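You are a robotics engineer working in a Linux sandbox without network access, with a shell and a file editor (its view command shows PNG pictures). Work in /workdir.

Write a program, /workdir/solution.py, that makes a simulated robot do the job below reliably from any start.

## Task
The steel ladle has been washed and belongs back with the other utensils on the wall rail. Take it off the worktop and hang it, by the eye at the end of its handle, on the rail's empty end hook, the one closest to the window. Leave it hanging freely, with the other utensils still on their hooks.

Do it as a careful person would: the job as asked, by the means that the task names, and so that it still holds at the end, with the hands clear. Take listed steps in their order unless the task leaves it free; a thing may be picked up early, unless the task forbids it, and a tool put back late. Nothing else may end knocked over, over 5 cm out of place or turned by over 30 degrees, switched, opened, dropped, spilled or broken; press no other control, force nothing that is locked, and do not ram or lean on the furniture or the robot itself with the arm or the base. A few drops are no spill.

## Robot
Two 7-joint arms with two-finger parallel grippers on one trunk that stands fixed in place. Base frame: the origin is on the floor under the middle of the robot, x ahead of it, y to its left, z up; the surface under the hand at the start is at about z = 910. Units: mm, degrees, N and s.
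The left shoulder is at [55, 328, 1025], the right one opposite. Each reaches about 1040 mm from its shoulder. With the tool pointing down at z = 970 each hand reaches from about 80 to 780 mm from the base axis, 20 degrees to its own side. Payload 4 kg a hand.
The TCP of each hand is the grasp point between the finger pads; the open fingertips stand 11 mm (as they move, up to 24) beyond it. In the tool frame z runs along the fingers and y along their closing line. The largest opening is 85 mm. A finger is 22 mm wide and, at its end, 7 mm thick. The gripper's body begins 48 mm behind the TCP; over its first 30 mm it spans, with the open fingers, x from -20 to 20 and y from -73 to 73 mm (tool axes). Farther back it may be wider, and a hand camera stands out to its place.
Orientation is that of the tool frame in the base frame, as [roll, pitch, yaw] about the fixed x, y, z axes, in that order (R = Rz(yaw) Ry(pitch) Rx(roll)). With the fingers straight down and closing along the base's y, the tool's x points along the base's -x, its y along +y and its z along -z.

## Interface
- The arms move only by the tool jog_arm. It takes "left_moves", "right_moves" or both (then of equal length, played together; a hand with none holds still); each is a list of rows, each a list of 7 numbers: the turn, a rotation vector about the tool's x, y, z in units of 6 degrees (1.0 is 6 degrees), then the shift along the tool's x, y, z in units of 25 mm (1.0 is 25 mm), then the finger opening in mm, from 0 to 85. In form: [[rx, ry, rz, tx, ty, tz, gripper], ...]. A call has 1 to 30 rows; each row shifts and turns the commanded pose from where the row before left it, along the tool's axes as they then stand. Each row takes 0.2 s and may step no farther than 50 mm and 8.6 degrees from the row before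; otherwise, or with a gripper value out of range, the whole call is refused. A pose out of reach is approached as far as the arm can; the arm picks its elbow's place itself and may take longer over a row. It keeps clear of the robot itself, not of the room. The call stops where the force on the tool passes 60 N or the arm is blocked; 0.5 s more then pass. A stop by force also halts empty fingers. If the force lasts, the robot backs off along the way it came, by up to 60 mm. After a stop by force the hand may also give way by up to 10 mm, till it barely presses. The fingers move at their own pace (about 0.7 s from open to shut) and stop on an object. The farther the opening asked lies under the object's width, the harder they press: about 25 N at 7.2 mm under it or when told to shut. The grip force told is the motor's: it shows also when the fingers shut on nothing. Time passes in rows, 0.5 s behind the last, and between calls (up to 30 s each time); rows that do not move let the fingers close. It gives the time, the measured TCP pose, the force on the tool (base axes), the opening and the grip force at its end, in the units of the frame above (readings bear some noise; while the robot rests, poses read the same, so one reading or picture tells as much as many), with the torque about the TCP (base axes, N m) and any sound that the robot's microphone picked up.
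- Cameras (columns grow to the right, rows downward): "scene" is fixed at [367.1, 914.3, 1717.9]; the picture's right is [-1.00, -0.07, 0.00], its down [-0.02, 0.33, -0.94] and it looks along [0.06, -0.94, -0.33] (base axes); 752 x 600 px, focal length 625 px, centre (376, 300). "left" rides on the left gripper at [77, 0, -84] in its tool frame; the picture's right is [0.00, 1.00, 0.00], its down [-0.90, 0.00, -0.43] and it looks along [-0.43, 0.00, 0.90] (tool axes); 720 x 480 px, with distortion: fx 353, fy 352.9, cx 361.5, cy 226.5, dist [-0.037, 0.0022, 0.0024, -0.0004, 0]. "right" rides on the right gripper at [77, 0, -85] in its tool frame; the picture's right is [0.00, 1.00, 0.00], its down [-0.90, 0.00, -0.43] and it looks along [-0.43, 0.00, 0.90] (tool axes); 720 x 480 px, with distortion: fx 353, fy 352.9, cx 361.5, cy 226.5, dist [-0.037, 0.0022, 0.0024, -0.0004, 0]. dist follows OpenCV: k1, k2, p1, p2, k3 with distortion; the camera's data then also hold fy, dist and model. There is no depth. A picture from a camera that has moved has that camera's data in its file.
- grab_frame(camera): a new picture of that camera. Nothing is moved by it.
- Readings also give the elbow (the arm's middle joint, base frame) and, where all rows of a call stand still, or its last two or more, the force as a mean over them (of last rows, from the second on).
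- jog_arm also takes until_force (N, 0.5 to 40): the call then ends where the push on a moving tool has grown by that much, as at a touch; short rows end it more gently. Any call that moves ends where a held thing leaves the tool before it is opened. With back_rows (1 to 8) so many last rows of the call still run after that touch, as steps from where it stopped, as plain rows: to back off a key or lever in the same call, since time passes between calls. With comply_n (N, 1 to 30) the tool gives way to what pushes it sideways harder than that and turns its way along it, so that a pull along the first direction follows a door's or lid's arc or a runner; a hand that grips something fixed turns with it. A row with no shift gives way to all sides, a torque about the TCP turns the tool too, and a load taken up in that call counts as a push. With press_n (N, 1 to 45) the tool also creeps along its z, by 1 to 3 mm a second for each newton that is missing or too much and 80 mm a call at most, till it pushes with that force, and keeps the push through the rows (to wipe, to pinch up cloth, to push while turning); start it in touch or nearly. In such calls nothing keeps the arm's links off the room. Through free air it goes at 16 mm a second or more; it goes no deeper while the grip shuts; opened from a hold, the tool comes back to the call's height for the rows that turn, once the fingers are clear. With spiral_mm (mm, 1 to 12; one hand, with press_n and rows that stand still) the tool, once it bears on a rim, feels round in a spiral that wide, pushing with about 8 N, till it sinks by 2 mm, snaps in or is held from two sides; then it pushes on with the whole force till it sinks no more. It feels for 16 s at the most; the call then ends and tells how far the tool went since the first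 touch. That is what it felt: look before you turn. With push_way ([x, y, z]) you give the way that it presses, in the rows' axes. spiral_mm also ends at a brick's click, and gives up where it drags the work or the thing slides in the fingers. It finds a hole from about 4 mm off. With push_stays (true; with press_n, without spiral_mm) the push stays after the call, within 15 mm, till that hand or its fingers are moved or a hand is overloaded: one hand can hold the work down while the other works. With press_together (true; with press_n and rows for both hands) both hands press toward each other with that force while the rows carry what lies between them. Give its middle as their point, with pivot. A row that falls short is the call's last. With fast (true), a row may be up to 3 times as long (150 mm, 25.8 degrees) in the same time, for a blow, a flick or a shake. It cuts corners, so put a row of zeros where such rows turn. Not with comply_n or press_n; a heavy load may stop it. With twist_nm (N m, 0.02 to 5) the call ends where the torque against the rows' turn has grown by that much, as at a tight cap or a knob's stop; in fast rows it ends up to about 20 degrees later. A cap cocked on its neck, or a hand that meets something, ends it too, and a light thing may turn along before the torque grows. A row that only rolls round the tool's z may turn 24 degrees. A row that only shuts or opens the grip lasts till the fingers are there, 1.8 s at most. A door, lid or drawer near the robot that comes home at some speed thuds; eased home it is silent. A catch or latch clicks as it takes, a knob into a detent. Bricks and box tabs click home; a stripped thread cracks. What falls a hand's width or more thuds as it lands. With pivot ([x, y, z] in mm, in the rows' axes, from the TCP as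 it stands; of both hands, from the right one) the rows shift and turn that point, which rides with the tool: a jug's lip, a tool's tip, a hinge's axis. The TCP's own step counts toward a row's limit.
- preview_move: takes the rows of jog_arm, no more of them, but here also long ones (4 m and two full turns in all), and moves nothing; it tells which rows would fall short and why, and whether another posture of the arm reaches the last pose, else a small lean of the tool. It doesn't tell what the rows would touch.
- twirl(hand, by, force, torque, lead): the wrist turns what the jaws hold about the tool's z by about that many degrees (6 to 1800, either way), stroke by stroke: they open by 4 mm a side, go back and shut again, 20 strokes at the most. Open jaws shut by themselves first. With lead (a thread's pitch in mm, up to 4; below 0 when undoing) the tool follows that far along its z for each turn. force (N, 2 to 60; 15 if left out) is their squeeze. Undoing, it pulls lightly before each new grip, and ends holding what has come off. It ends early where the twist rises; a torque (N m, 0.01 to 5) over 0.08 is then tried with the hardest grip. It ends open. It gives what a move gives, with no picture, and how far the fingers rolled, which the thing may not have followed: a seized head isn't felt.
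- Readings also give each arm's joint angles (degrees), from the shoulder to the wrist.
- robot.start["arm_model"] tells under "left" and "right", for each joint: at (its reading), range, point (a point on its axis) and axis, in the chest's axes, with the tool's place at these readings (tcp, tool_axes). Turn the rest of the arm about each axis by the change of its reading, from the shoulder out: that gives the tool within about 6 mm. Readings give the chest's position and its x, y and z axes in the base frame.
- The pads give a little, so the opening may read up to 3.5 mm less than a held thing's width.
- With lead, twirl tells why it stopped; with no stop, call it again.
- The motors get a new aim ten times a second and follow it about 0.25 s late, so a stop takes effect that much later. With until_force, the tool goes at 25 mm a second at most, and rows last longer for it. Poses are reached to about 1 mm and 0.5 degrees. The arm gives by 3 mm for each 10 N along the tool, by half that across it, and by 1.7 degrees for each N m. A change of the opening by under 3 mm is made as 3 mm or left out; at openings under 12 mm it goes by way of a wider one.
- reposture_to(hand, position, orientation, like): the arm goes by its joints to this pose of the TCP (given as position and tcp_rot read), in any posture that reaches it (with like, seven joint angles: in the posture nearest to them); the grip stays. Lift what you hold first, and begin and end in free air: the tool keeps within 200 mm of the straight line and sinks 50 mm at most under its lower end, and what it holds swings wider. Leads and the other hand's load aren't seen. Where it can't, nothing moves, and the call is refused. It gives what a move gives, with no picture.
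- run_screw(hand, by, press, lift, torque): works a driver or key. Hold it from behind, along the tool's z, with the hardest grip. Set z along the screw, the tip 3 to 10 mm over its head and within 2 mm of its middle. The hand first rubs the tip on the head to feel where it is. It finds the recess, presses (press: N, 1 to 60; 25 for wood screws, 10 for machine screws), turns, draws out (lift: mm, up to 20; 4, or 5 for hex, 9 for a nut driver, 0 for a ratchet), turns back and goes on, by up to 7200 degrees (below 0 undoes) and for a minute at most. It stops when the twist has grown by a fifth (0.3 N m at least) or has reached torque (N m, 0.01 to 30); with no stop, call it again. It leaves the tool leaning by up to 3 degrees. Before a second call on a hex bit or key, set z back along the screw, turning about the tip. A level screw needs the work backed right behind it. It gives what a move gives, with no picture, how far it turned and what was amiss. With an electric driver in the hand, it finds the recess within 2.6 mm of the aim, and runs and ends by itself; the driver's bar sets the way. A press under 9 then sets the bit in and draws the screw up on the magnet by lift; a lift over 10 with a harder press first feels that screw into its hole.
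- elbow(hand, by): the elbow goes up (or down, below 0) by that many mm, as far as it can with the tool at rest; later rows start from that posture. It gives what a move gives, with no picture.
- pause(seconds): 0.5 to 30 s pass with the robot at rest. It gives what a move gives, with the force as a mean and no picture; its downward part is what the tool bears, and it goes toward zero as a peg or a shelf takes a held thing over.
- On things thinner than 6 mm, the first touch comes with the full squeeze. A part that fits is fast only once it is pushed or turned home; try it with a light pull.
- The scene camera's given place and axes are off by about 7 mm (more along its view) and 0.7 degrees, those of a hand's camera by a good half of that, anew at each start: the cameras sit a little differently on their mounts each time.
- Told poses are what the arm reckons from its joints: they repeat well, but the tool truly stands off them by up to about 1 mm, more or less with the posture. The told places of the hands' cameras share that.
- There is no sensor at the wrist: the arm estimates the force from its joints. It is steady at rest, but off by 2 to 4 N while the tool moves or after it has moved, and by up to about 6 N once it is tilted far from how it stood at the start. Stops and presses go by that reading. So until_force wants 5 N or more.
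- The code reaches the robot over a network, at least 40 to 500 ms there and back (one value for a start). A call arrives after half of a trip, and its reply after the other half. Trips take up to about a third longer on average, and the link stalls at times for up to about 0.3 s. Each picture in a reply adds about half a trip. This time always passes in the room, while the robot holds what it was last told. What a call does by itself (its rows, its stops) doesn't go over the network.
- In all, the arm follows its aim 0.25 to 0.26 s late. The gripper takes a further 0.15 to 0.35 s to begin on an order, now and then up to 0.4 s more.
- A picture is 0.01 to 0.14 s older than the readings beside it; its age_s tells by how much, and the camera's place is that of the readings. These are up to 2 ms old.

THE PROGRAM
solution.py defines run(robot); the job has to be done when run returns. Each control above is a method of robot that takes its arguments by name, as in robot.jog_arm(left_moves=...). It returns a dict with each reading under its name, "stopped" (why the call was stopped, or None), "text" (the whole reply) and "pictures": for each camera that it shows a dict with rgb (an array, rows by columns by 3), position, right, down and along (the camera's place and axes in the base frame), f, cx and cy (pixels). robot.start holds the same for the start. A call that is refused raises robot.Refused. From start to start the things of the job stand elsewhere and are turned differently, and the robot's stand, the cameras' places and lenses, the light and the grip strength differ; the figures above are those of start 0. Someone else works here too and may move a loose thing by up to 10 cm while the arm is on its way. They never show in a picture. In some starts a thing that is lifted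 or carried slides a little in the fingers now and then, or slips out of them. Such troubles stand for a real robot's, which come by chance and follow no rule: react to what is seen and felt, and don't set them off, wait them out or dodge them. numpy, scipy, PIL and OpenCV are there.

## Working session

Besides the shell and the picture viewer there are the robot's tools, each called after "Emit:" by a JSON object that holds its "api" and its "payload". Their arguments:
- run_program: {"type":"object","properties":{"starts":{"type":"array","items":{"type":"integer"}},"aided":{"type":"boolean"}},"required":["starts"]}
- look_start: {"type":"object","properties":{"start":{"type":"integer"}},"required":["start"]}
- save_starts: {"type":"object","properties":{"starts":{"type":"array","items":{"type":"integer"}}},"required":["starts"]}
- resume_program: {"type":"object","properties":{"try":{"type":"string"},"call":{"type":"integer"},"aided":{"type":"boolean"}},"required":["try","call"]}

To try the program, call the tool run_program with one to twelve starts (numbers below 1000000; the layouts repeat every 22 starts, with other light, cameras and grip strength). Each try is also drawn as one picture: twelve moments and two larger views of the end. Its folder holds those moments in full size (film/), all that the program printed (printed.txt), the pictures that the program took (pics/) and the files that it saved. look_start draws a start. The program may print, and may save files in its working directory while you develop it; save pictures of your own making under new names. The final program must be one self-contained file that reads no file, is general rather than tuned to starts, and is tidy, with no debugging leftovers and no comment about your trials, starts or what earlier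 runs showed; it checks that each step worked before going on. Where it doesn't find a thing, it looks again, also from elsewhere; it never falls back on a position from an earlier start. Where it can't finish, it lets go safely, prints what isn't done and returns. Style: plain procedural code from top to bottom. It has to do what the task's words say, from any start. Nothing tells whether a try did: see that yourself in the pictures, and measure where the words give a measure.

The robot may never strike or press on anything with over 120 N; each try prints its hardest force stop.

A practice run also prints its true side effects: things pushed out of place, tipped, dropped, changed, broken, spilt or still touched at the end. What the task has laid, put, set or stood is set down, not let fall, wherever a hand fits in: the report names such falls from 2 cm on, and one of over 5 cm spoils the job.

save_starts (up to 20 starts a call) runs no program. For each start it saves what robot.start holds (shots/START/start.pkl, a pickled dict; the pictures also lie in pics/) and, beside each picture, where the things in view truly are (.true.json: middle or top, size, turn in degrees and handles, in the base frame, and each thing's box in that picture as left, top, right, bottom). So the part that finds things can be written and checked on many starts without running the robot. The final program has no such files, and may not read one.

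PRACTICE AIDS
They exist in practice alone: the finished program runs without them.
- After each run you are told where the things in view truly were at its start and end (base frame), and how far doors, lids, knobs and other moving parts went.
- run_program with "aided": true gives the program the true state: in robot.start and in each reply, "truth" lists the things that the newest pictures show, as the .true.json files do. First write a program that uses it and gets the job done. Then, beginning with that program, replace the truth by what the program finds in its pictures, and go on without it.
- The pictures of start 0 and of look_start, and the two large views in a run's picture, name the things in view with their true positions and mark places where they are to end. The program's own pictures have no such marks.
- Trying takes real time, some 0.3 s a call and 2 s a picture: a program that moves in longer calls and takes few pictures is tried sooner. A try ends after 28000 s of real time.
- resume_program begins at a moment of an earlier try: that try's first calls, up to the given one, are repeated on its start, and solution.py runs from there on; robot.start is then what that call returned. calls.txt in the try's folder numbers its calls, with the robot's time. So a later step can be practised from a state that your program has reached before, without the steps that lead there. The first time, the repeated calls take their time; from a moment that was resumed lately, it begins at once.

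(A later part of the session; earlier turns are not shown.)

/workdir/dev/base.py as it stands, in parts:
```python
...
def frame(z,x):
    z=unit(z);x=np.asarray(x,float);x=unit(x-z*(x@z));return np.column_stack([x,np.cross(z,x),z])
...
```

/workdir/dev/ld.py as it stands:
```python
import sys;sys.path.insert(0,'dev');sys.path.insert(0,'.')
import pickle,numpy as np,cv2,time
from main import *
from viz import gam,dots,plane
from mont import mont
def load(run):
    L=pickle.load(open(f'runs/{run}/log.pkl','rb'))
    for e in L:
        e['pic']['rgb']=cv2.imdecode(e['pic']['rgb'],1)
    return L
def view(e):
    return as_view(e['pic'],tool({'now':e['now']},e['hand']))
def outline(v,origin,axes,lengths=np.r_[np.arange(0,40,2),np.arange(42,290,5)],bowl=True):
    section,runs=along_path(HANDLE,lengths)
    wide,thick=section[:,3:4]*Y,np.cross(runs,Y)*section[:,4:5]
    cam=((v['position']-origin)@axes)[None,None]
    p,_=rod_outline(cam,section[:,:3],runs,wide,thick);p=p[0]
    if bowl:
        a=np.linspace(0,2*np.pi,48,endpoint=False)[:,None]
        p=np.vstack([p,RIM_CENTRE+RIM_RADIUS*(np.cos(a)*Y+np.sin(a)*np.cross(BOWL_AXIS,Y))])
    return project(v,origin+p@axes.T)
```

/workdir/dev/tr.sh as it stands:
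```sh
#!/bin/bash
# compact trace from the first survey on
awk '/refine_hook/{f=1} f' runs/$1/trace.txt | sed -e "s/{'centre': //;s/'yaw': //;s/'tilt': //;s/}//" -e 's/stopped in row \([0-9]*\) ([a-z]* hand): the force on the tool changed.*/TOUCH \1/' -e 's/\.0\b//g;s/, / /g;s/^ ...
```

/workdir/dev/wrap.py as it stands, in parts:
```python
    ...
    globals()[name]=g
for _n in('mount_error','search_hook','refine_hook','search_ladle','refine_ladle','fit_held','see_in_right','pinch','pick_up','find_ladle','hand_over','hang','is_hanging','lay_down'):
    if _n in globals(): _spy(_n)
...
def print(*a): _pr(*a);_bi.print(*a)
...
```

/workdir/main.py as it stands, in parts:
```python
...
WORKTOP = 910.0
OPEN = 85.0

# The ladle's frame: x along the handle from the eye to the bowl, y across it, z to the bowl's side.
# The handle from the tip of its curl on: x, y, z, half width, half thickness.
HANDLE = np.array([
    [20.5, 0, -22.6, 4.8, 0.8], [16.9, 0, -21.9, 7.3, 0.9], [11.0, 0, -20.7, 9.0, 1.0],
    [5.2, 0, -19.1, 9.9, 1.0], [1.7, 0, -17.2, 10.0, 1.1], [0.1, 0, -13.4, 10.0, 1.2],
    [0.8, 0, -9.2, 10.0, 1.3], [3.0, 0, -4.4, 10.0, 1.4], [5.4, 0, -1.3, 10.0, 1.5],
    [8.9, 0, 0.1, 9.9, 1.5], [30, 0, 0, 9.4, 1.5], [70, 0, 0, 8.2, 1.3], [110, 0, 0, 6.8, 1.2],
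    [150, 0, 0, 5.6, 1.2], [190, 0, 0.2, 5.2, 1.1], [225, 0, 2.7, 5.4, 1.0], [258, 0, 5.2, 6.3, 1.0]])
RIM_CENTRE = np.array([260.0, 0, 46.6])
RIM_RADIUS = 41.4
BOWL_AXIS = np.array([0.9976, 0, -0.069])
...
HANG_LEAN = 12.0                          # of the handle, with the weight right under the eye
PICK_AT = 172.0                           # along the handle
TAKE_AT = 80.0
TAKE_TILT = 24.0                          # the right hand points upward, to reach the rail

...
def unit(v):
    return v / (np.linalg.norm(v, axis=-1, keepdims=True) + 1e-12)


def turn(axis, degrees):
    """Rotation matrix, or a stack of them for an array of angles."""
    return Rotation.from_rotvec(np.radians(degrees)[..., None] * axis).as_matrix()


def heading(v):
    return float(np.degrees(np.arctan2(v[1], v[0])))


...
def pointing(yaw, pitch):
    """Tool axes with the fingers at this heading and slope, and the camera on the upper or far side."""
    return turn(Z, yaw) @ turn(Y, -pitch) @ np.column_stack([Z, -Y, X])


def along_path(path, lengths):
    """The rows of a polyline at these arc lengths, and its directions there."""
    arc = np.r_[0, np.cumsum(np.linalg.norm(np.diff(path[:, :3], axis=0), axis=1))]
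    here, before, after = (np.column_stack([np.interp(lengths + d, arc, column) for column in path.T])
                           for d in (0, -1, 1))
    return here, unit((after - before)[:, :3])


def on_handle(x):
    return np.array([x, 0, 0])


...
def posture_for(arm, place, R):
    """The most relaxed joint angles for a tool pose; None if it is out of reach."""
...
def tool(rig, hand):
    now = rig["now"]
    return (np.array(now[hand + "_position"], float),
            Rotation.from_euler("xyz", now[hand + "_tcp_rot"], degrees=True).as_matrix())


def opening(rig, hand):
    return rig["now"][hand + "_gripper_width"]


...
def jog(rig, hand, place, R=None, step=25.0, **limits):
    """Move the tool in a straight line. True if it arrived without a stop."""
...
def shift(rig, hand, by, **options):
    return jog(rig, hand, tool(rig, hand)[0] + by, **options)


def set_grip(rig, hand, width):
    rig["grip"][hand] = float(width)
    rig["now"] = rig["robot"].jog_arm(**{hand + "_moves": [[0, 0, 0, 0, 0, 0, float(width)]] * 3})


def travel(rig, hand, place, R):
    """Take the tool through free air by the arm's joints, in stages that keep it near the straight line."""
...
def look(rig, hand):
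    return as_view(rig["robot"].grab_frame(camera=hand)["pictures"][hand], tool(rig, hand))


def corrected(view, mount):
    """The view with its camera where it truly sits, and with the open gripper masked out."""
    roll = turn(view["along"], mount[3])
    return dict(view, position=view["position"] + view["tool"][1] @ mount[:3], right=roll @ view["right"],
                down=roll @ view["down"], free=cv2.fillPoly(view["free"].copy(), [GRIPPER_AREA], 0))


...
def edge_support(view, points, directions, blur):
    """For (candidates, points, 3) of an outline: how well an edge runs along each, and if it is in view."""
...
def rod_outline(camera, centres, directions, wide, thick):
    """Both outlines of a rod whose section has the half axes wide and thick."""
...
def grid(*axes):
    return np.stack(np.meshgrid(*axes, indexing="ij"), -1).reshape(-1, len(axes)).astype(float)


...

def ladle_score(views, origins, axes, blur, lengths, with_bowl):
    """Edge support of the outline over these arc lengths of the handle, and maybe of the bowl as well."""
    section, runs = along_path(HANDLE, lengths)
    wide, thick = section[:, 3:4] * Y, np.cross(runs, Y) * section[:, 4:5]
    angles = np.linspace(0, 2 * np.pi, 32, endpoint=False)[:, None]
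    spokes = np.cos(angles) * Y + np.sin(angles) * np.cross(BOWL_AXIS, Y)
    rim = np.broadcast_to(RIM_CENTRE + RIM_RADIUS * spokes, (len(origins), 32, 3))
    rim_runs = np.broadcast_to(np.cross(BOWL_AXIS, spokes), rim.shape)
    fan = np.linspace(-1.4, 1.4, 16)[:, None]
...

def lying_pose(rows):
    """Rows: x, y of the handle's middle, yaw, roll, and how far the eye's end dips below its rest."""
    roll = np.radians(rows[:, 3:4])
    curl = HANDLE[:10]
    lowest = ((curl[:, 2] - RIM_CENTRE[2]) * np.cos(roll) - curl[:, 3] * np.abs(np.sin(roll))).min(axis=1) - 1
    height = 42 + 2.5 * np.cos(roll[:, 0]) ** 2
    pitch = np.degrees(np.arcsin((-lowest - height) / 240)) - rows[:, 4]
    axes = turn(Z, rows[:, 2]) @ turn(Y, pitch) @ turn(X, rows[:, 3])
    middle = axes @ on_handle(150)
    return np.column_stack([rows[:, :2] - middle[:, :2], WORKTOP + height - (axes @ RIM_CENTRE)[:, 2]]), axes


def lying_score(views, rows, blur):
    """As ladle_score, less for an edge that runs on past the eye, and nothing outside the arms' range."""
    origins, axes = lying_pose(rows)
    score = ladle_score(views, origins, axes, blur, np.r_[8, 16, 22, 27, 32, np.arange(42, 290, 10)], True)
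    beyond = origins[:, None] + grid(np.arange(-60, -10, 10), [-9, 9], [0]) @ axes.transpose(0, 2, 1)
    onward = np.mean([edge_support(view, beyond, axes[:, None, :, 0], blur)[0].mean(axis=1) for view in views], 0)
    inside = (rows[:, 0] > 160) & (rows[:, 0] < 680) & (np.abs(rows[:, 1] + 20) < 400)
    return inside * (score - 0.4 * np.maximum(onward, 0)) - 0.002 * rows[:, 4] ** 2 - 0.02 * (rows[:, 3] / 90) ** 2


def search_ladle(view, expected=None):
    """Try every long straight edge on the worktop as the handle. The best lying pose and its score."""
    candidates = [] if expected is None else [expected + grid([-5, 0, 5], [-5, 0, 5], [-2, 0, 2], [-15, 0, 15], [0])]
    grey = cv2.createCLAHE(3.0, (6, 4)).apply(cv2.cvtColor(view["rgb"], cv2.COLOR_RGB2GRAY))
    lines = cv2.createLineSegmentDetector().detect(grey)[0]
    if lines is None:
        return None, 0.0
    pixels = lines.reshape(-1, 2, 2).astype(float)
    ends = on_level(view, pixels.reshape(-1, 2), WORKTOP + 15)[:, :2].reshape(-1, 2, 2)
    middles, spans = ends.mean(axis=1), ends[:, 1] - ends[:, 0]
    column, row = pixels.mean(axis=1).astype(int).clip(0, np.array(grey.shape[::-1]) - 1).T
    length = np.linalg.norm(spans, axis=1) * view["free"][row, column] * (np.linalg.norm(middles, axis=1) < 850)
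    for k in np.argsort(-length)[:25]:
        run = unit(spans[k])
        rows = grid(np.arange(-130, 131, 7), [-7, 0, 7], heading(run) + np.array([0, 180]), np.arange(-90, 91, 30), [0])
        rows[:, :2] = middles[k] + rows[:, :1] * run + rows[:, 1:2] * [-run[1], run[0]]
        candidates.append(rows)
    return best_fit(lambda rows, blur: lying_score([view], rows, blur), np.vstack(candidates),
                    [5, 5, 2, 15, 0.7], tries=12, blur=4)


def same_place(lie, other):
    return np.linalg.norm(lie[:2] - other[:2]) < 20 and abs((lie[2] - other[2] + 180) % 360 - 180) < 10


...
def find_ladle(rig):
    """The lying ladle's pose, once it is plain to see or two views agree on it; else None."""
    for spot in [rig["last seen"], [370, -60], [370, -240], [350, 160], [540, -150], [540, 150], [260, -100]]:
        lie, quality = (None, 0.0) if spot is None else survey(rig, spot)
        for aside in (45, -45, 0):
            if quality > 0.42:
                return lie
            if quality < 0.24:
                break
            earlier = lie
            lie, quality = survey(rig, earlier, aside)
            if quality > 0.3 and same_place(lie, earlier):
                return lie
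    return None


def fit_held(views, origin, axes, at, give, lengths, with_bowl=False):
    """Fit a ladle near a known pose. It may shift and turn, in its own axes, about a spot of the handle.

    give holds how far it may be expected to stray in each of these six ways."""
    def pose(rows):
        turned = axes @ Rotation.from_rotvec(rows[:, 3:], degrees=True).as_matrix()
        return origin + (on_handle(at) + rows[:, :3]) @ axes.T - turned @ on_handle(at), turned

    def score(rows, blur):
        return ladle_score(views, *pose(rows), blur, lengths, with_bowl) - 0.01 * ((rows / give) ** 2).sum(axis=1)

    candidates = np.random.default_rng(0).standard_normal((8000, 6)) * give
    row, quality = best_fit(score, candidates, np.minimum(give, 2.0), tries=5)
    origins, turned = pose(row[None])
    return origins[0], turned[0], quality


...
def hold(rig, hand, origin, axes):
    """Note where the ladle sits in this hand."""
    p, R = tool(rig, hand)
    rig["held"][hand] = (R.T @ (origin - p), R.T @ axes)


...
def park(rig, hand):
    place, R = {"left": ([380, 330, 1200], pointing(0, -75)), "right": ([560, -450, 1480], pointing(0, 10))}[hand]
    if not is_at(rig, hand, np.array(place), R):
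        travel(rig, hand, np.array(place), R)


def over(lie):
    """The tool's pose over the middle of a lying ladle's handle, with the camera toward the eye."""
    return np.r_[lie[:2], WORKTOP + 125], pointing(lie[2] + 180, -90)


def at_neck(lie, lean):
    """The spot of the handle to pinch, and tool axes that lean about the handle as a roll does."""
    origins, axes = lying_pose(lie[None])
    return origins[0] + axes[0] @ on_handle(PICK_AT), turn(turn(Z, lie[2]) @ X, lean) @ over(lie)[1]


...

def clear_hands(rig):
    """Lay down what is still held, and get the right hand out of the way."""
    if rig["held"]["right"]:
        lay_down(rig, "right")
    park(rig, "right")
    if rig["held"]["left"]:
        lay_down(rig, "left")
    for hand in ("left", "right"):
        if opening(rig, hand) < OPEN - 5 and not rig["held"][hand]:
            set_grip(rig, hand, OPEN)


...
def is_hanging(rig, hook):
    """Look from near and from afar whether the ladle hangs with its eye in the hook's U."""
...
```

View /workdir/pics/a.png

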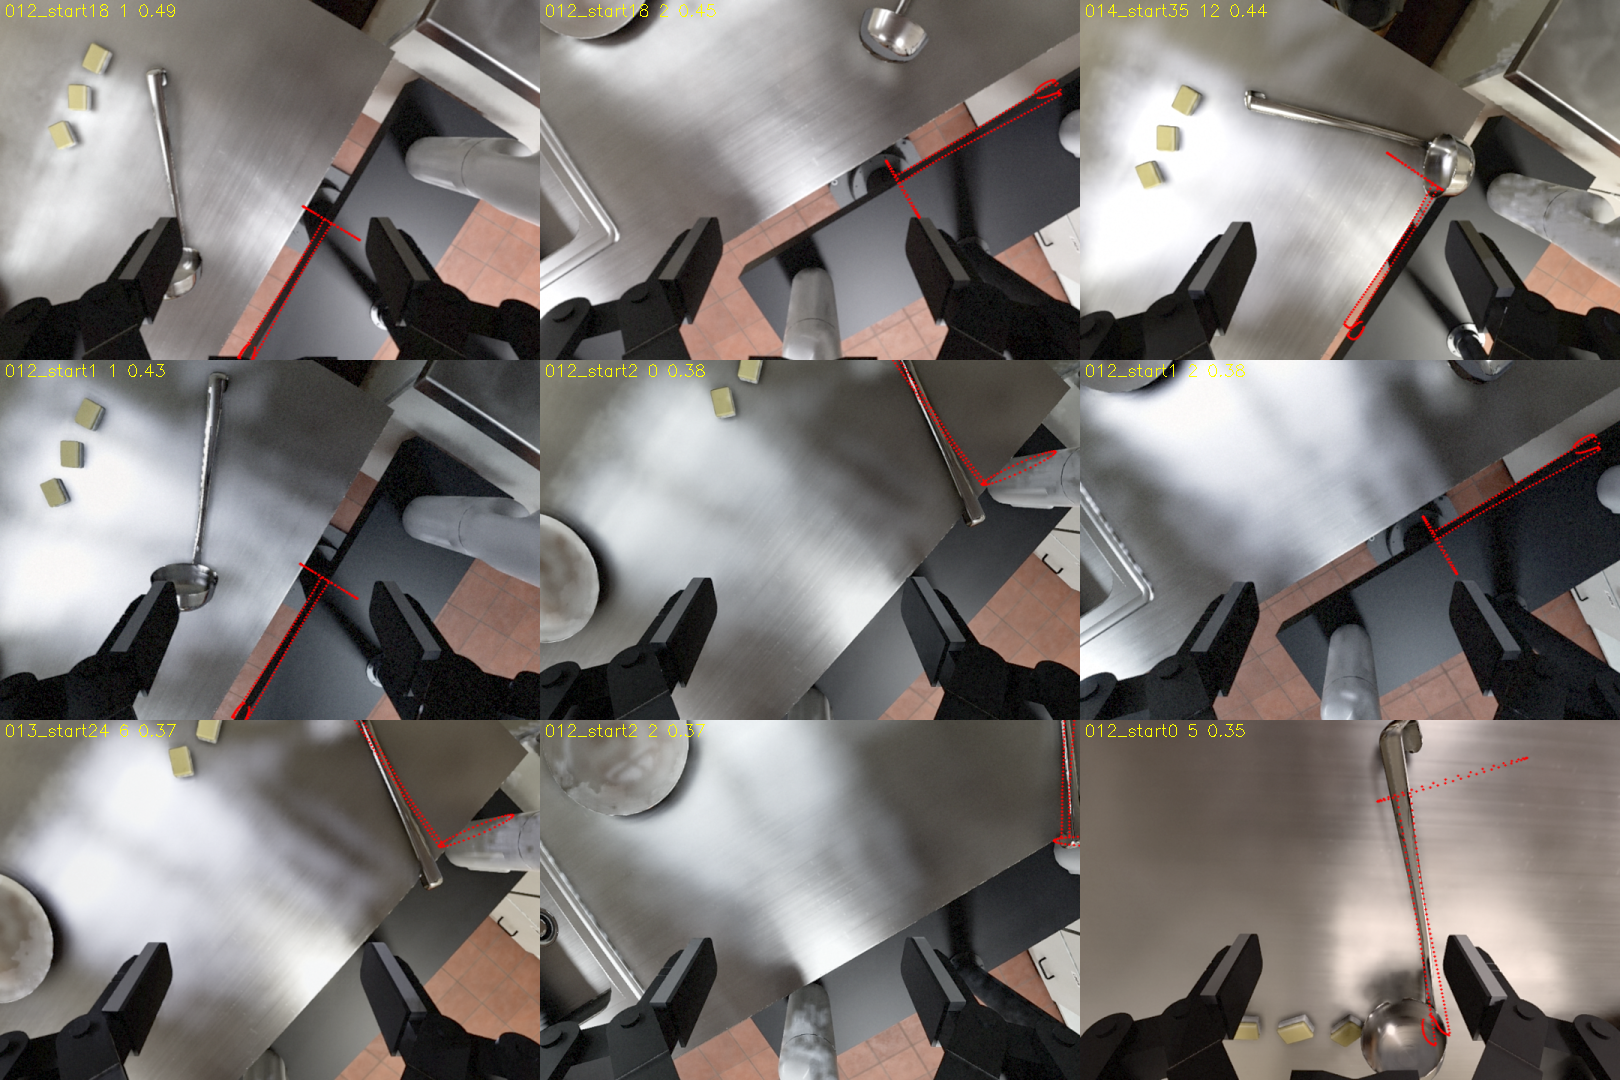

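```bash
cd /workdir && python3 - <<'E'
s=open('main.py').read()
old=s[s.index("def ladle_score("):s.index("def lying_pose(")]
new='''def part_score(views, origins, axes, blur, outline):
    """Mean edge support of a part, for a stack of ladle poses. A part mostly out of view scores less.

    outline gives the part's points and directions for the camera's place, all in the ladle's frame."""
    total = count = 0
    back = axes.transpose(0, 2, 1)
    for view in views:
        points, directions = outline((view["position"] - origins)[:, None] @ axes)
        support, seen = edge_support(view, origins[:, None] + points @ back, directions @ back, blur)
        total, count = total + support.mean(axis=1), count + seen.mean(axis=1)
    return total / np.maximum(count, 0.7 * np.sqrt(len(views)))


def handle_outline(lengths):
    """The outline of the handle at these arc lengths."""
    section, runs = along_path(HANDLE, lengths)
    wide, thick = section[:, 3:4] * Y, np.cross(runs, Y) * section[:, 4:5]
    return lambda camera: rod_outline(camera, section[:, :3], runs, wide, thick)


def rim_outline(_):
    angles = np.linspace(0, 2 * np.pi, 32, endpoint=False)[:, None]
    spokes = np.cos(angles) * Y + np.sin(angles) * np.cross(BOWL_AXIS, Y)
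    return RIM_CENTRE + RIM_RADIUS * spokes, np.cross(BOWL_AXIS, spokes)


def bottom_outline(camera):
    """The bowl's bottom is a disc of radius 17, rounded off by 21."""
    fan, centre = np.linspace(-1.4, 1.4, 16)[:, None], RIM_CENTRE + 19 * BOWL_AXIS
    sight = unit(centre - camera)
    side = unit(np.cross(sight, BOWL_AXIS))
    outward = np.cos(fan) * np.cross(side, sight) + np.sin(fan) * side
    radial = unit(outward - (outward @ BOWL_AXIS)[..., None] * BOWL_AXIS)
    return centre + 17 * radial + 21 * outward, np.cross(sight, outward)


'''
s=s.replace(old,new)
old=s[s.index("def lying_score("):s.index("def search_ladle(")]
new='''def lying_score(view, rows, blur):
    """Handle and bowl both have to show, the handle has to end at the eye, and the arms have to reach it."""
    origins, axes = lying_pose(rows)
    outlines = handle_outline(np.r_[8, 16, 22, 27, 32, np.arange(42, 290, 10)]), rim_outline, bottom_outline
    handle, rim, bottom = (part_score([view], origins, axes, blur, outline) for outline in outlines)
    # Seen edge on, the rim is a mere line that counts only together with the bottom.
    sight = unit(origins + axes @ RIM_CENTRE - view["position"])
    roundness = np.minimum(2.5 * np.abs((sight * (axes @ BOWL_AXIS)).sum(axis=1)), 1)
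    bowl = roundness * (2 * rim + bottom) / 3 + (1 - roundness) * np.minimum(rim, bottom)
    beyond = origins[:, None] + grid(np.arange(-60, -10, 10), [-9, 9], [0]) @ axes.transpose(0, 2, 1)
    onward = edge_support(view, beyond, axes[:, None, :, 0], blur)[0].mean(axis=1)
    score = (handle + bowl) / 4 + np.minimum(handle, bowl) / 2 - 0.4 * np.maximum(onward, 0)
    inside = (rows[:, 0] > 160) & (rows[:, 0] < 680) & (np.abs(rows[:, 1] + 20) < 400)
    return inside * score - 0.002 * rows[:, 4] ** 2 - 0.02 * (rows[:, 3] / 90) ** 2


'''
s=s.replace(old,new)
s=s.replace("lying_score([view], rows, blur)","lying_score(view, rows, blur)")
s=s.replace("def fit_held(views, origin, axes, at, give, lengths, with_bowl=False):","def fit_held(views, origin, axes, at, give, lengths):")
s=s.replace("return ladle_score(views, *pose(rows), blur, lengths, with_bowl) - 0.01","return part_score(views, *pose(rows), blur, handle_outline(lengths)) - 0.01")
open('main.py','w').write(s)
E
time python3 dev/t8.py 012 013 014
```

```text
survey true 103 [0.25 0.33 0.34 0.37 0.44 0.5 ]
  false [0.15 0.16 0.17 0.17 0.18 0.19 0.19 0.2  0.2  0.2  0.22 0.22 0.22 0.23 0.23 0.23 0.23 0.24 0.24 0.24 0.26 0.27 0.28 0.3  0.31 0.32]
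hover true 62 [0.25 0.33 0.4  0.46 0.49 0.55]
  false [0.15 0.2  0.26 0.27]
012_start0 2 S False ########... 0.28 [279. -67. 183. -49.   1.] [[329.0, -74.0, 954.0], 2.0, 0]
012_start0 5 H True ########### 0.33 [369. -14.  17.  58.   0.] [[377.0, -40.0, 945.0], 12.0, 52]
012_start1 1 S True ########... 0.31 [ 448. -178.  110.   -1.    1.] [[446.0, -176.0, 954.0], 110.0, 0]
012_start1 4 S True .....###### 0.3 [ 452. -178.  109.   -6.   -1.] [[446.0, -176.0, 954.0], 110.0, 0]
012_start18 1 S True ######..... 0.25 [455. -92. 125.   9.   1.] [[463.0, -91.0, 954.0], 124.0, 0]
012_start2 0 S False ########... 0.3 [ 257. -207.  154.  -37.    0.] [[291.0, -232.0, 954.0], -26.0, 0]
012_start20 5 H True #########.. 0.35 [ 404. -111.  283.    1.   -0.] [[403.0, -112.0, 954.0], -77.0, 0]
012_start4 4 S True #......###. 0.27 [276.  81.  94. -13.   0.] [[269.0, 83.0, 954.0], 96.0, 0]
012_start8 1 S True ....####### 0.34 [314.  29. 262.   4.  -0.] [[310.0, 28.0, 954.0], -98.0, 0]
012_start8 4 S True ##......### 0.34 [319.  31. -97.  12.  -1.] [[310.0, 28.0, 954.0], -98.0, 0]
012_start9 0 S False ########... 0.31 [ 358. -198. -169.  -43.   -0.] [[372.0, -197.0, 954.0], 6.0, 0]
013_start23 6 S True .....###### 0.34 [ 442. -176.  111.    5.    3.] [[446.0, -176.0, 954.0], 110.0, 0]
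013_start24 6 S False ########... 0.32 [ 262. -203.  150.  -65.    0.] [[291.0, -232.0, 954.0], -26.0, 0]
014_start26 6 S True ##########. 0.34 [272.  83.  96.  -3.  -1.] [[269.0, 83.0, 954.0], 96.0, 0]
014_start33 7 H True .########## 0.31 [ 424. -119.  204.   55.    0.] [[413.0, -93.0, 945.0], -161.0, 52]
014_start35 7 H True .#####....# 0.26 [ 419. -281.  201.   29.   -1.] [[408.0, -268.0, 950.0], -162.0, 28]
014_start36 7 H True ....####... 0.25 [ 362. -305. -178.   37.   -0.] [[360.0, -298.0, 952.0], 179.0, 15]
014_start36 9 S True ########### 0.33 [ 359. -326.  176.  -49.    1.] [[361.0, -350.0, 946.0], -180.0, 56]
014_start36 12 S True ########### 0.33 [ 359. -325.  176.  -48.    1.] [[361.0, -350.0, 946.0], -180.0, 56]
014_start36 14 S True ########### 0.33 [ 359. -321.  177.  -54.   -1.] [[361.0, -350.0, 946.0], -180.0, 56]
014_start36 18 S True ########### 0.35 [ 357. -319.  178.  -52.    0.] [[361.0, -350.0, 946.0], -180.0, 56]
014_start36 20 S True ........### 0.27 [ 362. -321.  179.  -43.   -0.] [[361.0, -350.0, 946.0], -180.0, 56]
real	2m2.020s
user	3m45.819s
sys	0m11.721s
```

```bash
cd /workdir && python3 - <<'E'
s=open('main.py').read()
old=s[s.index("def at_neck("):s.index("def clear_hands(")]
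new='''def descend_on(rig, hand, lie, along, width):
    """Bring the fingertips, at this opening, just over a spot of the lying handle. The spot, or None."""
    origins, axes = lying_pose(lie[None])
    spot = origins[0] + axes[0] @ on_handle(along)
    if not travel(rig, hand, spot + Z * 100, over(lie)[1]):
        return None
    set_grip(rig, hand, width)
    return spot if jog(rig, hand, spot + Z * (FINGERTIP + 12), step=5, until_force=8) else None


def release(rig, hand, width):
    """Open the fingers by the worktop and draw them back."""
    set_grip(rig, hand, width)
    rig["held"][hand] = None
    shift(rig, hand, -45 * tool(rig, hand)[1][:, 2], step=8)
    rig["grip"][hand] = OPEN
    shift(rig, hand, Z * 60)


def roll_face_up(rig, hand, lie):
    """Press down the handle of a ladle that lies on its side. The bowl rolls along like a wheel."""
    spot = descend_on(rig, hand, lie, PRESS_AT, 0)
    if spot is not None:
        roll = np.radians(lie[3])
        drift = turn(Z, lie[2]) @ Y * (RIM_RADIUS * (roll - np.sin(roll)) + 2 * np.sign(roll))
        jog(rig, hand, np.r_[(spot + drift)[:2], WORKTOP + FINGERTIP], step=1.5, until_force=6)
    release(rig, hand, 0)


def pinch_and_lift(rig, hand, lie):
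    """Take a ladle that lies face up by the edges of its handle. True if it came up that way."""
    spot = descend_on(rig, hand, lie, PICK_AT, 28)
    if spot is not None:
        # The fingertips feel for the worktop. A touch higher up means that they have landed on something.
        jog(rig, hand, np.r_[spot[:2], WORKTOP + FINGERTIP - 8], step=1.2, until_force=6)
        if tool(rig, hand)[0][2] < WORKTOP + FINGERTIP + 3.5:
            shift(rig, hand, Z * 0.8)
            set_grip(rig, hand, 0)
            if 8 < opening(rig, hand) < 17:
                hold(rig, hand, *(stack[0] for stack in lying_pose(lie[None])))
                return shift(rig, hand, Z * 110, step=15) and opening(rig, hand) > 8
    release(rig, hand, 28)
    return False


def pick_up(rig, lie):
    """Lift the ladle with the left hand, after a last look from right above it. True if that is done.

    Beyond the left hand's reach the right one lifts it, to be laid nearer."""
    for _ in range(6):
        rig["last seen"] = lie
        near = posture_for(rig["arms"]["left"], *over(lie)) is not None
        hand, other = ("left", "right") if near else ("right", "left")
        park(rig, other)
        if not travel(rig, hand, *over(lie)):
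            return False
        lie, quality = search_ladle(corrected(look(rig, hand), rig["mount"][hand]), lie)
        if quality < 0.22:
            return False
        if not same_place(lie, rig["last seen"]):
            continue
        if quality < 0.3:
            return False
        if abs(lie[3]) < 17:
            return pinch_and_lift(rig, hand, lie) and near
        roll_face_up(rig, hand, lie)
    return False


def lay_down(rig, hand):
    """Put the ladle on the middle of the worktop, if the hand still has it, and let go."""
    origin, axes = rig["held"][hand]
    R = pointing({"left": -70, "right": 70}[hand], heading(-axes[[0, 2], 0]) - 85)
    place = np.array([410, 0, WORKTOP + 150]) - R @ (origin + axes @ on_handle(150))
    arrived = any(opening(rig, hand) > 1.5 and travel(rig, hand, place, R) for _ in range(3))
    if opening(rig, hand) > 1.5:
        if not arrived:
            return
        if jog(rig, hand, place - Z * 90, step=5, until_force=8):
            jog(rig, hand, place - Z * 160, step=2, until_force=6)
        shift(rig, hand, Z * 1.5)
    rig["last seen"] = tool(rig, hand)[0]
    release(rig, hand, opening(rig, hand) + 16)


'''
s=s.replace(old,new)
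s=s.replace("PICK_AT = 172.0                           # along the handle\n","PICK_AT = 172.0                           # along the handle\nPRESS_AT = 200.0\n")
s=s.replace("OPEN = 85.0\n","OPEN = 85.0\nFINGERTIP = 24.0                          # beyond the TCP, at narrow openings\n")
s=s.replace("if quality > 0.42:","if quality > 0.4:").replace("if quality > 0.3 and same_place(lie, earlier)","if quality > 0.28 and same_place(lie, earlier)")
open('main.py','w').write(s)
w=open('dev/wrap.py').read()
w=w.replace("'pinch',","'pinch_and_lift','roll_face_up',")
open('dev/wrap.py','w').write(w)
E
cat main.py dev/wrap.py > solution.py; python3 -c "import solution"; rm -f trace.txt
```

```text
(no output)
```

Emit:
{"api": "run_program", "payload": {"starts": [28,29,33,35,36,37], "aided": true}}

```text
start 28: the program ran to its end; ended at 169 s after 74 calls; force stops 0; side effects: none; picture: runs/015_start28/film.png
truly, at the start (base frame, mm): ladle middle [286.0, 12.0, 949.0], turned -19.0 degrees; left utensil rail hook top [792.0, -430.0, 1555.0], turned -90.0 degrees; dishwasher tablet middle [530.0, -191.0, 917.0], turned 90.0 degrees; greasy plate middle [600.0, 300.0, 920.0], turned 90.0 degrees; dishwasher tablet middle [530.0, -131.0, 917.0], turned 115.0 degrees; dishwasher tablet middle [530.0, -71.0, 917.0], turned 140.0 degrees; top kitchen sink unit drawer middle [416.0, -48.0, 786.0], slid to 0.0 (shut 0.0, open 475.0)
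truly, at the end (base frame, mm): ladle middle [797.0, -412.0, 1405.0], turned -73.0 degrees; left utensil rail hook top [792.0, -430.0, 1555.0], turned -90.0 degrees; whisk middle [793.0, -537.0, 1412.0], turned 92.0 degrees; greasy plate middle [600.0, 300.0, 920.0], turned 90.0 degrees; slotted spoon middle [792.0, -730.0, 1397.0], turned 173.0 degrees
truly, parts that move: top kitchen sink unit drawer slides from 0 (shut) to 475 (open) mm: 0 at the start, 0 to 0 on the way, 0 at the end; kitchen window handle turns from 0 (shut) to 90 (open) degrees: 0 at the start, 0 to 0 on the way, 0 at the end
   push [ 9.2 -0.3 29.5] False
   eye [9.3 1.4 2.5]
Done: the ladle hangs on the end hook.

start 29: the program ran to its end; ended at 251 s after 111 calls; force stops 0; side effects: none; picture: runs/015_start29/film.png
truly, at the start (base frame, mm): ladle middle [317.0, -284.0, 954.0], turned 56.0 degrees; left utensil rail hook top [792.0, -480.0, 1555.0], turned -90.0 degrees; dishwasher tablet middle [530.0, -241.0, 917.0], turned 90.0 degrees; dishwasher tablet middle [530.0, -181.0, 917.0], turned 115.0 degrees; greasy plate middle [600.0, 250.0, 920.0], turned 90.0 degrees; dishwasher tablet middle [530.0, -121.0, 917.0], turned 140.0 degrees; top kitchen sink unit drawer middle [416.0, -98.0, 786.0], slid to 0.0 (shut 0.0, open 475.0)
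truly, at the end (base frame, mm): ladle middle [797.0, -462.0, 1405.0], turned -72.0 degrees; left utensil rail hook top [792.0, -480.0, 1555.0], turned -90.0 degrees; whisk middle [793.0, -587.0, 1412.0], turned 92.0 degrees; greasy plate middle [600.0, 250.0, 920.0], turned 90.0 degrees; slotted spoon middle [792.0, -780.0, 1397.0], turned 173.0 degrees
truly, parts that move: top kitchen sink unit drawer slides from 0 (shut) to 475 (open) mm: 0 at the start, 0 to 0 on the way, 0 at the end; second kitchen sink unit drawer slides from 0 (shut) to 475 (open) mm: 0 at the start, 0 to 0 on the way, 0 at the end; kitchen window handle turns from 0 (shut) to 90 (open) degrees: 0 at the start, 0 to 0 on the way, 0 at the end; tap spout turns from 0 (shut) to 60 (open) degrees: 0 at the start, 0 to 0 on the way, 0 at the end
   push [ 1.9  0.8 28.7] True
   eye [-0.   0.5  1.1]
Done: the ladle hangs on the end hook.

start 33: the program ran to its end; ended at 142 s after 71 calls; force stops 0; side effects: none; picture: runs/015_start33/film.png
truly, at the start (base frame, mm): ladle middle [425.0, -56.0, 954.0], turned -172.0 degrees; left utensil rail hook top [892.0, -480.0, 1555.0], turned -90.0 degrees; dishwasher tablet middle [630.0, -241.0, 917.0], turned 90.0 degrees; dishwasher tablet middle [630.0, -181.0, 917.0], turned 115.0 degrees; dishwasher tablet middle [630.0, -121.0, 917.0], turned 140.0 degrees; greasy plate middle [700.0, 250.0, 920.0], turned 90.0 degrees
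truly, at the end (base frame, mm): ladle middle [897.0, -462.0, 1405.0], turned -72.0 degrees; left utensil rail hook top [892.0, -480.0, 1555.0], turned -90.0 degrees; whisk middle [893.0, -587.0, 1412.0], turned 92.0 degrees; slotted spoon middle [892.0, -780.0, 1397.0], turned 173.0 degrees; greasy plate middle [700.0, 250.0, 920.0], turned 90.0 degrees
truly, parts that move: kitchen window handle turns from 0 (shut) to 90 (open) degrees: 0 at the start, 0 to 0 on the way, 0 at the end
   push [ 2.8 -0.4 31.3] True
   eye [0.  0.4 1.5]
Done: the ladle hangs on the end hook.

start 35: the program ran to its end; ended at 144 s after 72 calls; force stops 0; side effects: none; picture: runs/015_start35/film.png
truly, at the start (base frame, mm): ladle middle [422.0, -215.0, 954.0], turned -174.0 degrees; left utensil rail hook top [892.0, -430.0, 1555.0], turned -90.0 degrees; dishwasher tablet middle [630.0, -191.0, 917.0], turned 90.0 degrees; dishwasher tablet middle [630.0, -131.0, 917.0], turned 115.0 degrees; greasy plate middle [700.0, 300.0, 920.0], turned 90.0 degrees; dishwasher tablet middle [630.0, -71.0, 917.0], turned 140.0 degrees
truly, at the end (base frame, mm): ladle middle [898.0, -413.0, 1405.0], turned -71.0 degrees; left utensil rail hook top [892.0, -430.0, 1555.0], turned -90.0 degrees; whisk middle [893.0, -537.0, 1412.0], turned 92.0 degrees; slotted spoon middle [892.0, -730.0, 1397.0], turned 173.0 degrees
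truly, parts that move: top kitchen sink unit drawer slides from 0 (shut) to 475 (open) mm: 0 at the start, 0 to 0 on the way, 0 at the end; kitchen window handle turns from 0 (shut) to 90 (open) degrees: 0 at the start, 0 to 0 on the way, 0 at the end
   push [11.5 -0.1 29.5] False
   eye [11.   0.7  2.4]
Done: the ladle hangs on the end hook.

start 36: the program ran to its end; ended at 281 s after 125 calls; force stops 0; side effects: none; picture: runs/015_start36/film.png
truly, at the start (base frame, mm): ladle middle [338.0, -206.0, 954.0], turned 161.0 degrees; left utensil rail hook top [842.0, -430.0, 1555.0], turned -90.0 degrees; dishwasher tablet middle [580.0, -191.0, 917.0], turned 90.0 degrees; greasy plate middle [650.0, 300.0, 920.0], turned 90.0 degrees; dishwasher tablet middle [580.0, -131.0, 917.0], turned 115.0 degrees; dishwasher tablet middle [580.0, -71.0, 917.0], turned 140.0 degrees
truly, at the end (base frame, mm): ladle middle [847.0, -412.0, 1405.0], turned -74.0 degrees; left utensil rail hook top [842.0, -430.0, 1555.0], turned -90.0 degrees; whisk middle [843.0, -537.0, 1412.0], turned 92.0 degrees; greasy plate middle [650.0, 300.0, 920.0], turned 90.0 degrees; slotted spoon middle [842.0, -730.0, 1397.0], turned 173.0 degrees
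truly, parts that move: top kitchen sink unit drawer slides from 0 (shut) to 475 (open) mm: 0 at the start, 0 to 0 on the way, 0 at the end; kitchen window handle turns from 0 (shut) to 90 (open) degrees: 0 at the start, 0 to 0 on the way, 0 at the end
   push [ 6.8 -1.4 29.2] True
   eye [4.5 0.5 2.1]
Done: the ladle hangs on the end hook.

start 37: the program ran to its end; ended at 171 s after 89 calls; force stops 0; side effects: none; picture: runs/015_start37/film.png
truly, at the start (base frame, mm): ladle middle [285.0, 220.0, 954.0], turned 77.0 degrees; left utensil rail hook top [842.0, -430.0, 1555.0], turned -90.0 degrees; dishwasher tablet middle [580.0, -191.0, 917.0], turned 90.0 degrees; greasy plate middle [650.0, 300.0, 920.0], turned 90.0 degrees; dishwasher tablet middle [580.0, -131.0, 917.0], turned 115.0 degrees; dishwasher tablet middle [580.0, -71.0, 917.0], turned 140.0 degrees
truly, at the end (base frame, mm): ladle middle [845.0, -413.0, 1405.0], turned -76.0 degrees; left utensil rail hook top [842.0, -430.0, 1555.0], turned -90.0 degrees; whisk middle [843.0, -537.0, 1412.0], turned 92.0 degrees; greasy plate middle [650.0, 300.0, 920.0], turned 90.0 degrees; slotted spoon middle [842.0, -730.0, 1397.0], turned 173.0 degrees
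truly, parts that move: top kitchen sink unit drawer slides from 0 (shut) to 475 (open) mm: 0 at the start, 0 to 0 on the way, 0 at the end; second kitchen sink unit drawer slides from 0 (shut) to 475 (open) mm: 0 at the start, 0 to 0 on the way, 0 at the end; kitchen window handle turns from 0 (shut) to 90 (open) degrees: 0 at the start, 0 to 0 on the way, 0 at the end
   push [11.5 -0.1 29.3] False
   eye [ 9.8 -0.1  1.8]
Done: the ladle hangs on the end hook.
```

```bash
cd /workdir && cat > dev/ts.sh <<'E'
#!/bin/bash
dev/tr.sh $1 | grep -v ' rep ' | sed -e 's/\[[-0-9]* [-0-9]* [-0-9]* [-0-9]* [-0-9]* [-0-9]* [-0-9]*\] //' | cut -c1-110
E
chmod +x dev/ts.sh; for s in 29 36 37; do echo "=== $s"; dev/ts.sh 015_start$s | awk '/pick_up True/{exit} 1'; done
```

```text
=== 29
refine_hook [[792.23 -479.4 1554.4] 0.59] 0.2s
#20 pic 6 left [317 -284 954] 56 0
search_ladle [[306.89 -291.93 55.65 9.57 -1.45] 0.35] 1.2s
#22 pic 7 left [317 -284 954] 56 0
search_ladle [[314.72 -285.42 56.13 1.61 0.27] 0.55] 1.1s
find_ladle [314.72 -285.42 56.13 1.61 0.27] 60.6s
#28 pic 8 right [317 -284 954] 56 0
search_ladle [[313.65 -285.02 55.9 1.61 0.37] 0.58] 1.2s
#30 63.8 jog r [326 -267.1 1017] w 27.6 F [-0.7 -0.2 0]
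#31 67.2 jog r [326 -267.3 953.2] w 27.6 F [0.1 0.1 1]
#32 71.8 jog r [326.2 -267.1 933.4] w 27.6 F [0 -1.1 1] TOUCH 20
#33 72.7 jog r [326 -267.1 934.6] w 27.6 F [-0.2 0.8 -0.3]
#34 74.7 jog r [326.1 -267.1 934.6] w 12.8 F [-0.3 0.7 0.2]
#35 77 jog r [326.2 -266.8 1044.4] w 12.8 F [0.1 -0.6 -0.9]
pinch_and_lift True 61.9s
pick_up False 122.3s
#38 91.5 jog r [402 -22 986.4] w 12.8 F [-0.6 -0.1 -0.8]
#39 98 jog r [403 -19.2 934.5] w 12.8 F [-1.1 -1.3 0.3] TOUCH 29
#40 98.8 jog r [402.5 -19.4 936] w 12.8 F [-1.4 -1.5 -2.1]
#41 100.5 jog r [402.6 -19.4 936.1] w 28.8 F [-1.5 -0.6 -0.3]
#42 102.3 jog r [401.9 -18.8 980.8] w 28.8 F [0.3 -1.4 -1.4]
#43 104.2 jog r [403.1 -19.3 1040.8] w 85.2 F [-1 0.7 -1.4]
lay_down None 125.3s
#48 pic 9 left [408 -2 954] -110 0
search_ladle [[409.2 -2.74 -110.71 -0.07 0.2] 0.49] 1.1s
find_ladle [409.2 -2.74 -110.71 -0.07 0.2] 12.1s
#51 pic 10 left [382 30 946] -122 56
search_ladle [[362.29 47.1 -128.7 -61.16 -0.85] 0.41] 1.2s
#53 pic 11 left [382 30 946] -122 56
search_ladle [[361.62 46.06 232.26 -57.83 -1.38] 0.5] 1.1s
#55 134.4 jog l [331.2 6.7 1029.5] w 0 F [-0.8 2.3 0.6]
#56 137.7 jog l [330.9 6.1 966.1] w 0 F [1.1 0.6 1.9]
#57 142.8 jog l [325.9 11 941.5] w 0 F [-0.3 -1.2 0.4] TOUCH 22
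#58 144 jog l [325.8 11 941.5] w 0 F [-0.3 -1.1 0.4]
#59 145.9 jog l [325.1 10.9 986.4] w 0 F [1 -1.6 1.4]
#60 147.3 jog l [325.2 10.7 1046.1] w 84.8 F [-0.6 -0.4 -0.3]
roll_face_up None 68.9s
#62 pic 12 left [352 48 954] -125 0
search_ladle [[354.7 46.98 -125.13 0.92 -0.11] 0.53] 1.2s
#64 153.2 jog l [341.6 29.2 1017.7] w 28 F [-0.1 -0.4 1.7]
#65 156.4 jog l [342 29.1 953.6] w 28 F [-1.1 0.3 0.5]
#66 160.8 jog l [342.2 29.4 933.9] w 28 F [0.9 1.4 2.4] TOUCH 19
#67 161.7 jog l [342.2 29.3 934.9] w 28 F [1.4 2.8 2.2]
#68 163.8 jog l [342.3 29.2 934.9] w 12.8 F [1.5 2.7 2.2]
#69 166 jog l [342.3 28.9 1044.9] w 12.8 F [0 0.5 -2]
pinch_and_lift True 58.6s
=== 36
refine_hook [[842.09 -430.33 1553.36] 0.58] 0.2s
#21 pic 6 left [338 -206 954] 161 0
search_ladle [[337.14 -209.23 162.13 3.1 0.7] 0.48] 1.1s
find_ladle [337.14 -209.23 162.13 3.1 0.7] 47.3s
#23 pic 7 left [367 -286 946] 162 56
search_ladle [[377.39 -256.56 157.18 -51.56 -1] 0.4] 1.2s
#29 pic 8 right [367 -286 946] 162 56
search_ladle [[379.55 -260.18 157.22 -57.4 -1.43] 0.5] 1.2s
#31 66.2 jog r [333.6 -240.8 1029.9] w 0 F [1.6 0.7 -0.5]
#32 69.4 jog r [333.6 -240.5 965.5] w 0 F [1.1 1.3 1.8]
#33 74.3 jog r [336.3 -234.3 941.2] w 0 F [0.2 1.2 1.5] TOUCH 21
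#34 75.6 jog r [336.6 -234.3 941.2] w 0 F [0.6 1 1.1]
#35 77.4 jog r [336.4 -234 986] w 0 F [0 -0.9 0.1]
#36 78.8 jog r [336 -234.1 1045.5] w 85.1 F [0.5 0.3 0.6]
roll_face_up None 74.2s
#38 pic 9 right [377 -252 954] 160 0
search_ladle [[377.89 -254.4 160.9 5.09 0.14] 0.54] 1.1s
#40 84.8 jog r [357.4 -247.2 1017.7] w 27.5 F [1.3 -0.7 1.1]
#41 88 jog r [357.3 -247.3 953.6] w 27.5 F [0.9 -0.4 1.7]
#42 92.7 jog r [357 -247.5 933.6] w 27.5 F [1.1 -0.6 2.9] TOUCH 20
#43 93.5 jog r [357 -247.4 934.6] w 27.5 F [1.7 -0.5 1]
#44 95.4 jog r [357 -247.4 934.6] w 12.8 F [1.3 -0.2 1]
#45 97.6 jog r [357.3 -247.7 1044] w 12.4 F [0.3 -0.6 -0.3]
pinch_and_lift True 64.8s
pick_up False 233.4s
#47 106 jog r [403.1 -20.1 985.6] w 12.4 F [0.5 0.3 0.4]
#48 112.5 jog r [402.8 -20.7 934.5] w 12.4 F [0.8 0 1.1] TOUCH 29
#49 113.4 jog r [402.8 -21 935.8] w 12.4 F [1.2 0.3 -0.2]
#50 115.1 jog r [402.8 -20.9 935.8] w 28.4 F [1.1 0.7 1.7]
#51 117 jog r [402.5 -20.4 981] w 28.4 F [0.6 -0.2 0.5]
#52 118.7 jog r [402.8 -20.2 1041.1] w 85.1 F [1 0 0]
lay_down None 104.1s
#57 pic 10 left [409 1 954] -110 0
search_ladle [[408.09 0.18 -110.12 -0.21 0.71] 0.44] 1.2s
find_ladle [408.09 0.18 -110.12 -0.21 0.71] 12.7s
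#60 pic 11 left [409 1 954] -110 0
search_ladle [[411.13 0.33 -109.46 2.12 -1.16] 0.5] 1.1s
#62 145.1 jog l [404 -20.3 1019.7] w 28.4 F [2 1 0.5]
#63 148.3 jog l [404.2 -20.3 956] w 28.4 F [1.6 -0.5 0.4]
#64 153.3 jog l [403.3 -20.2 934.2] w 28.4 F [3 -1.1 2.3] TOUCH 22
#65 154.2 jog l [403.7 -20.4 935] w 28.4 F [4 -1.1 1.2]
#66 156.1 jog l [403.6 -20.4 935.2] w 12.8 F [3.6 -1 1]
#67 157.5 jog l [403.2 -20.3 998.6] w 0 F [2.8 -0.5 -1.2] stopped in row 5 (left hand): the held thing left th
pinch_and_lift False 62.1s
pick_up False 95.8s
#68 159.1 jog l [403.2 -20.2 998.5] w 16 F [2.2 -0.9 -0.8]
#69 161 jog l [403 -20.1 1043.6] w 16 F [1.4 -0.2 -0.3]
#70 162.7 jog l [402.4 -19.8 1103.7] w 85.1 F [2.2 0.1 -0.3]
lay_down None 18.1s
#73 pic 12 left [414 8 954] -109 4
search_ladle [[411.78 8.22 -110.12 -2.99 0.6] 0.46] 1.2s
find_ladle [411.78 8.22 -110.12 -2.99 0.6] 30.3s
#76 pic 13 left [414 8 954] -109 4
search_ladle [[414.94 8.73 250.58 -1.59 -0.75] 0.46] 1.2s
#78 183.6 jog l [407.3 -12.2 1019] w 28.1 F [4.3 -0.2 0.1]
#79 186.8 jog l [407.3 -11.6 954.9] w 28.1 F [3.9 -1.9 1.7]
#80 192 jog l [407.7 -11.7 934.1] w 28.1 F [2.9 -2.2 3.4] TOUCH 22
#81 192.8 jog l [407.7 -11.7 935.1] w 28.1 F [3.7 -2.9 2]
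#82 194.5 jog l [407.6 -11.7 935.2] w 12.8 F [3 -2.7 2.7]
#83 196.8 jog l [407.7 -11.4 1046] w 12.8 F [3.6 -0.7 -3.6]
pinch_and_lift True 63.8s
=== 37
refine_hook [[840.87 -429.64 1554.47] 0.65] 0.2s
#21 pic 6 left [285 220 954] 77 0
search_ladle [[254.79 91.21 71.02 -44.92 -0.89] 0.21] 1.2s
#23 pic 7 left [285 220 954] 77 0
search_ladle [[209.58 -385.53 -1.45 47.3 -0.45] 0.22] 1.1s
#25 pic 8 left [285 220 954] 77 0
search_ladle [[286.47 218.58 77.57 1.97 0.94] 0.37] 1.1s
#27 pic 9 left [285 220 954] 77 0
search_ladle [[285.52 219.46 77.33 1.11 0.24] 0.57] 1.2s
find_ladle [285.52 219.46 77.33 1.11 0.24] 88.1s
#30 pic 10 left [310 175 950] 71 32
search_ladle [[322.99 164.97 67.36 -29.14 0.45] 0.55] 1.2s
#32 pic 11 left [309 175 950] 71 32
search_ladle [[323.78 165.19 67.71 -29.9 0.58] 0.57] 1.2s
#34 64.7 jog l [342.9 211.2 1017.9] w 0 F [0.1 1.4 -0.1]
#35 67.9 jog l [342.6 211.3 954.2] w 0 F [0.8 0.1 -0.2]
#36 70.8 jog l [345 210.4 941.2] w 0 F [-0.4 2.4 0.6] TOUCH 12
#37 72 jog l [345 210.2 941.3] w 0 F [-0.6 2 0.2]
#38 73.7 jog l [344 210.5 986] w 0 F [-0.1 1 -1.2]
#39 74.9 jog l [344.8 210.4 1046.9] w 77.5 F [1.9 0.8 -0.7]
roll_face_up None 51.5s
#41 pic 12 left [329 168 954] 69 0
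search_ladle [[326.22 167.03 69.84 4.89 0.15] 0.56] 1.1s
#43 80.4 jog l [333.6 188 1017.7] w 27.5 F [1.9 1.3 -0.5]
#44 83.5 jog l [333.6 187.3 953.8] w 27.5 F [0.9 1.9 0.8]
#45 88.1 jog l [333.6 188.2 933.7] w 27.5 F [0.7 0.7 1.3] TOUCH 20
#46 88.8 jog l [333.6 187.4 934.4] w 27.5 F [0.4 1.9 1.1]
#47 90.4 jog l [333.6 187.5 934.4] w 12.8 F [0.7 1.9 1.2]
#48 92.5 jog l [333.9 188.1 1044.1] w 12.8 F [1.7 1.9 -2.1]
pinch_and_lift True 62.2s
```

```bash
cd /workdir && cp main.py dev/main_v3.py && cat > dev/force.py <<'E'

_N={'fit':0,'see':0}
_find_hook=find_hook
def find_hook(rig,v):
    h=_find_hook(rig,v);print('empty hook check',is_hanging(rig,h));return h
_fit=fit_held
def fit_held(views,origin,axes,at,give,lengths):
    r=_fit(views,origin,axes,at,give,lengths)
    if at==PICK_AT:
        _N['fit']+=1
        if _N['fit']==1: return r[0],r[1],0.0
    if at==TAKE_AT and give[1]==0.7:
        _N['see']+=1
        if _N['see']==1: return r[0],r[1],0.0
    return r
E
cat main.py dev/force.py dev/wrap.py > solution.py
```

```text
(no output)
```

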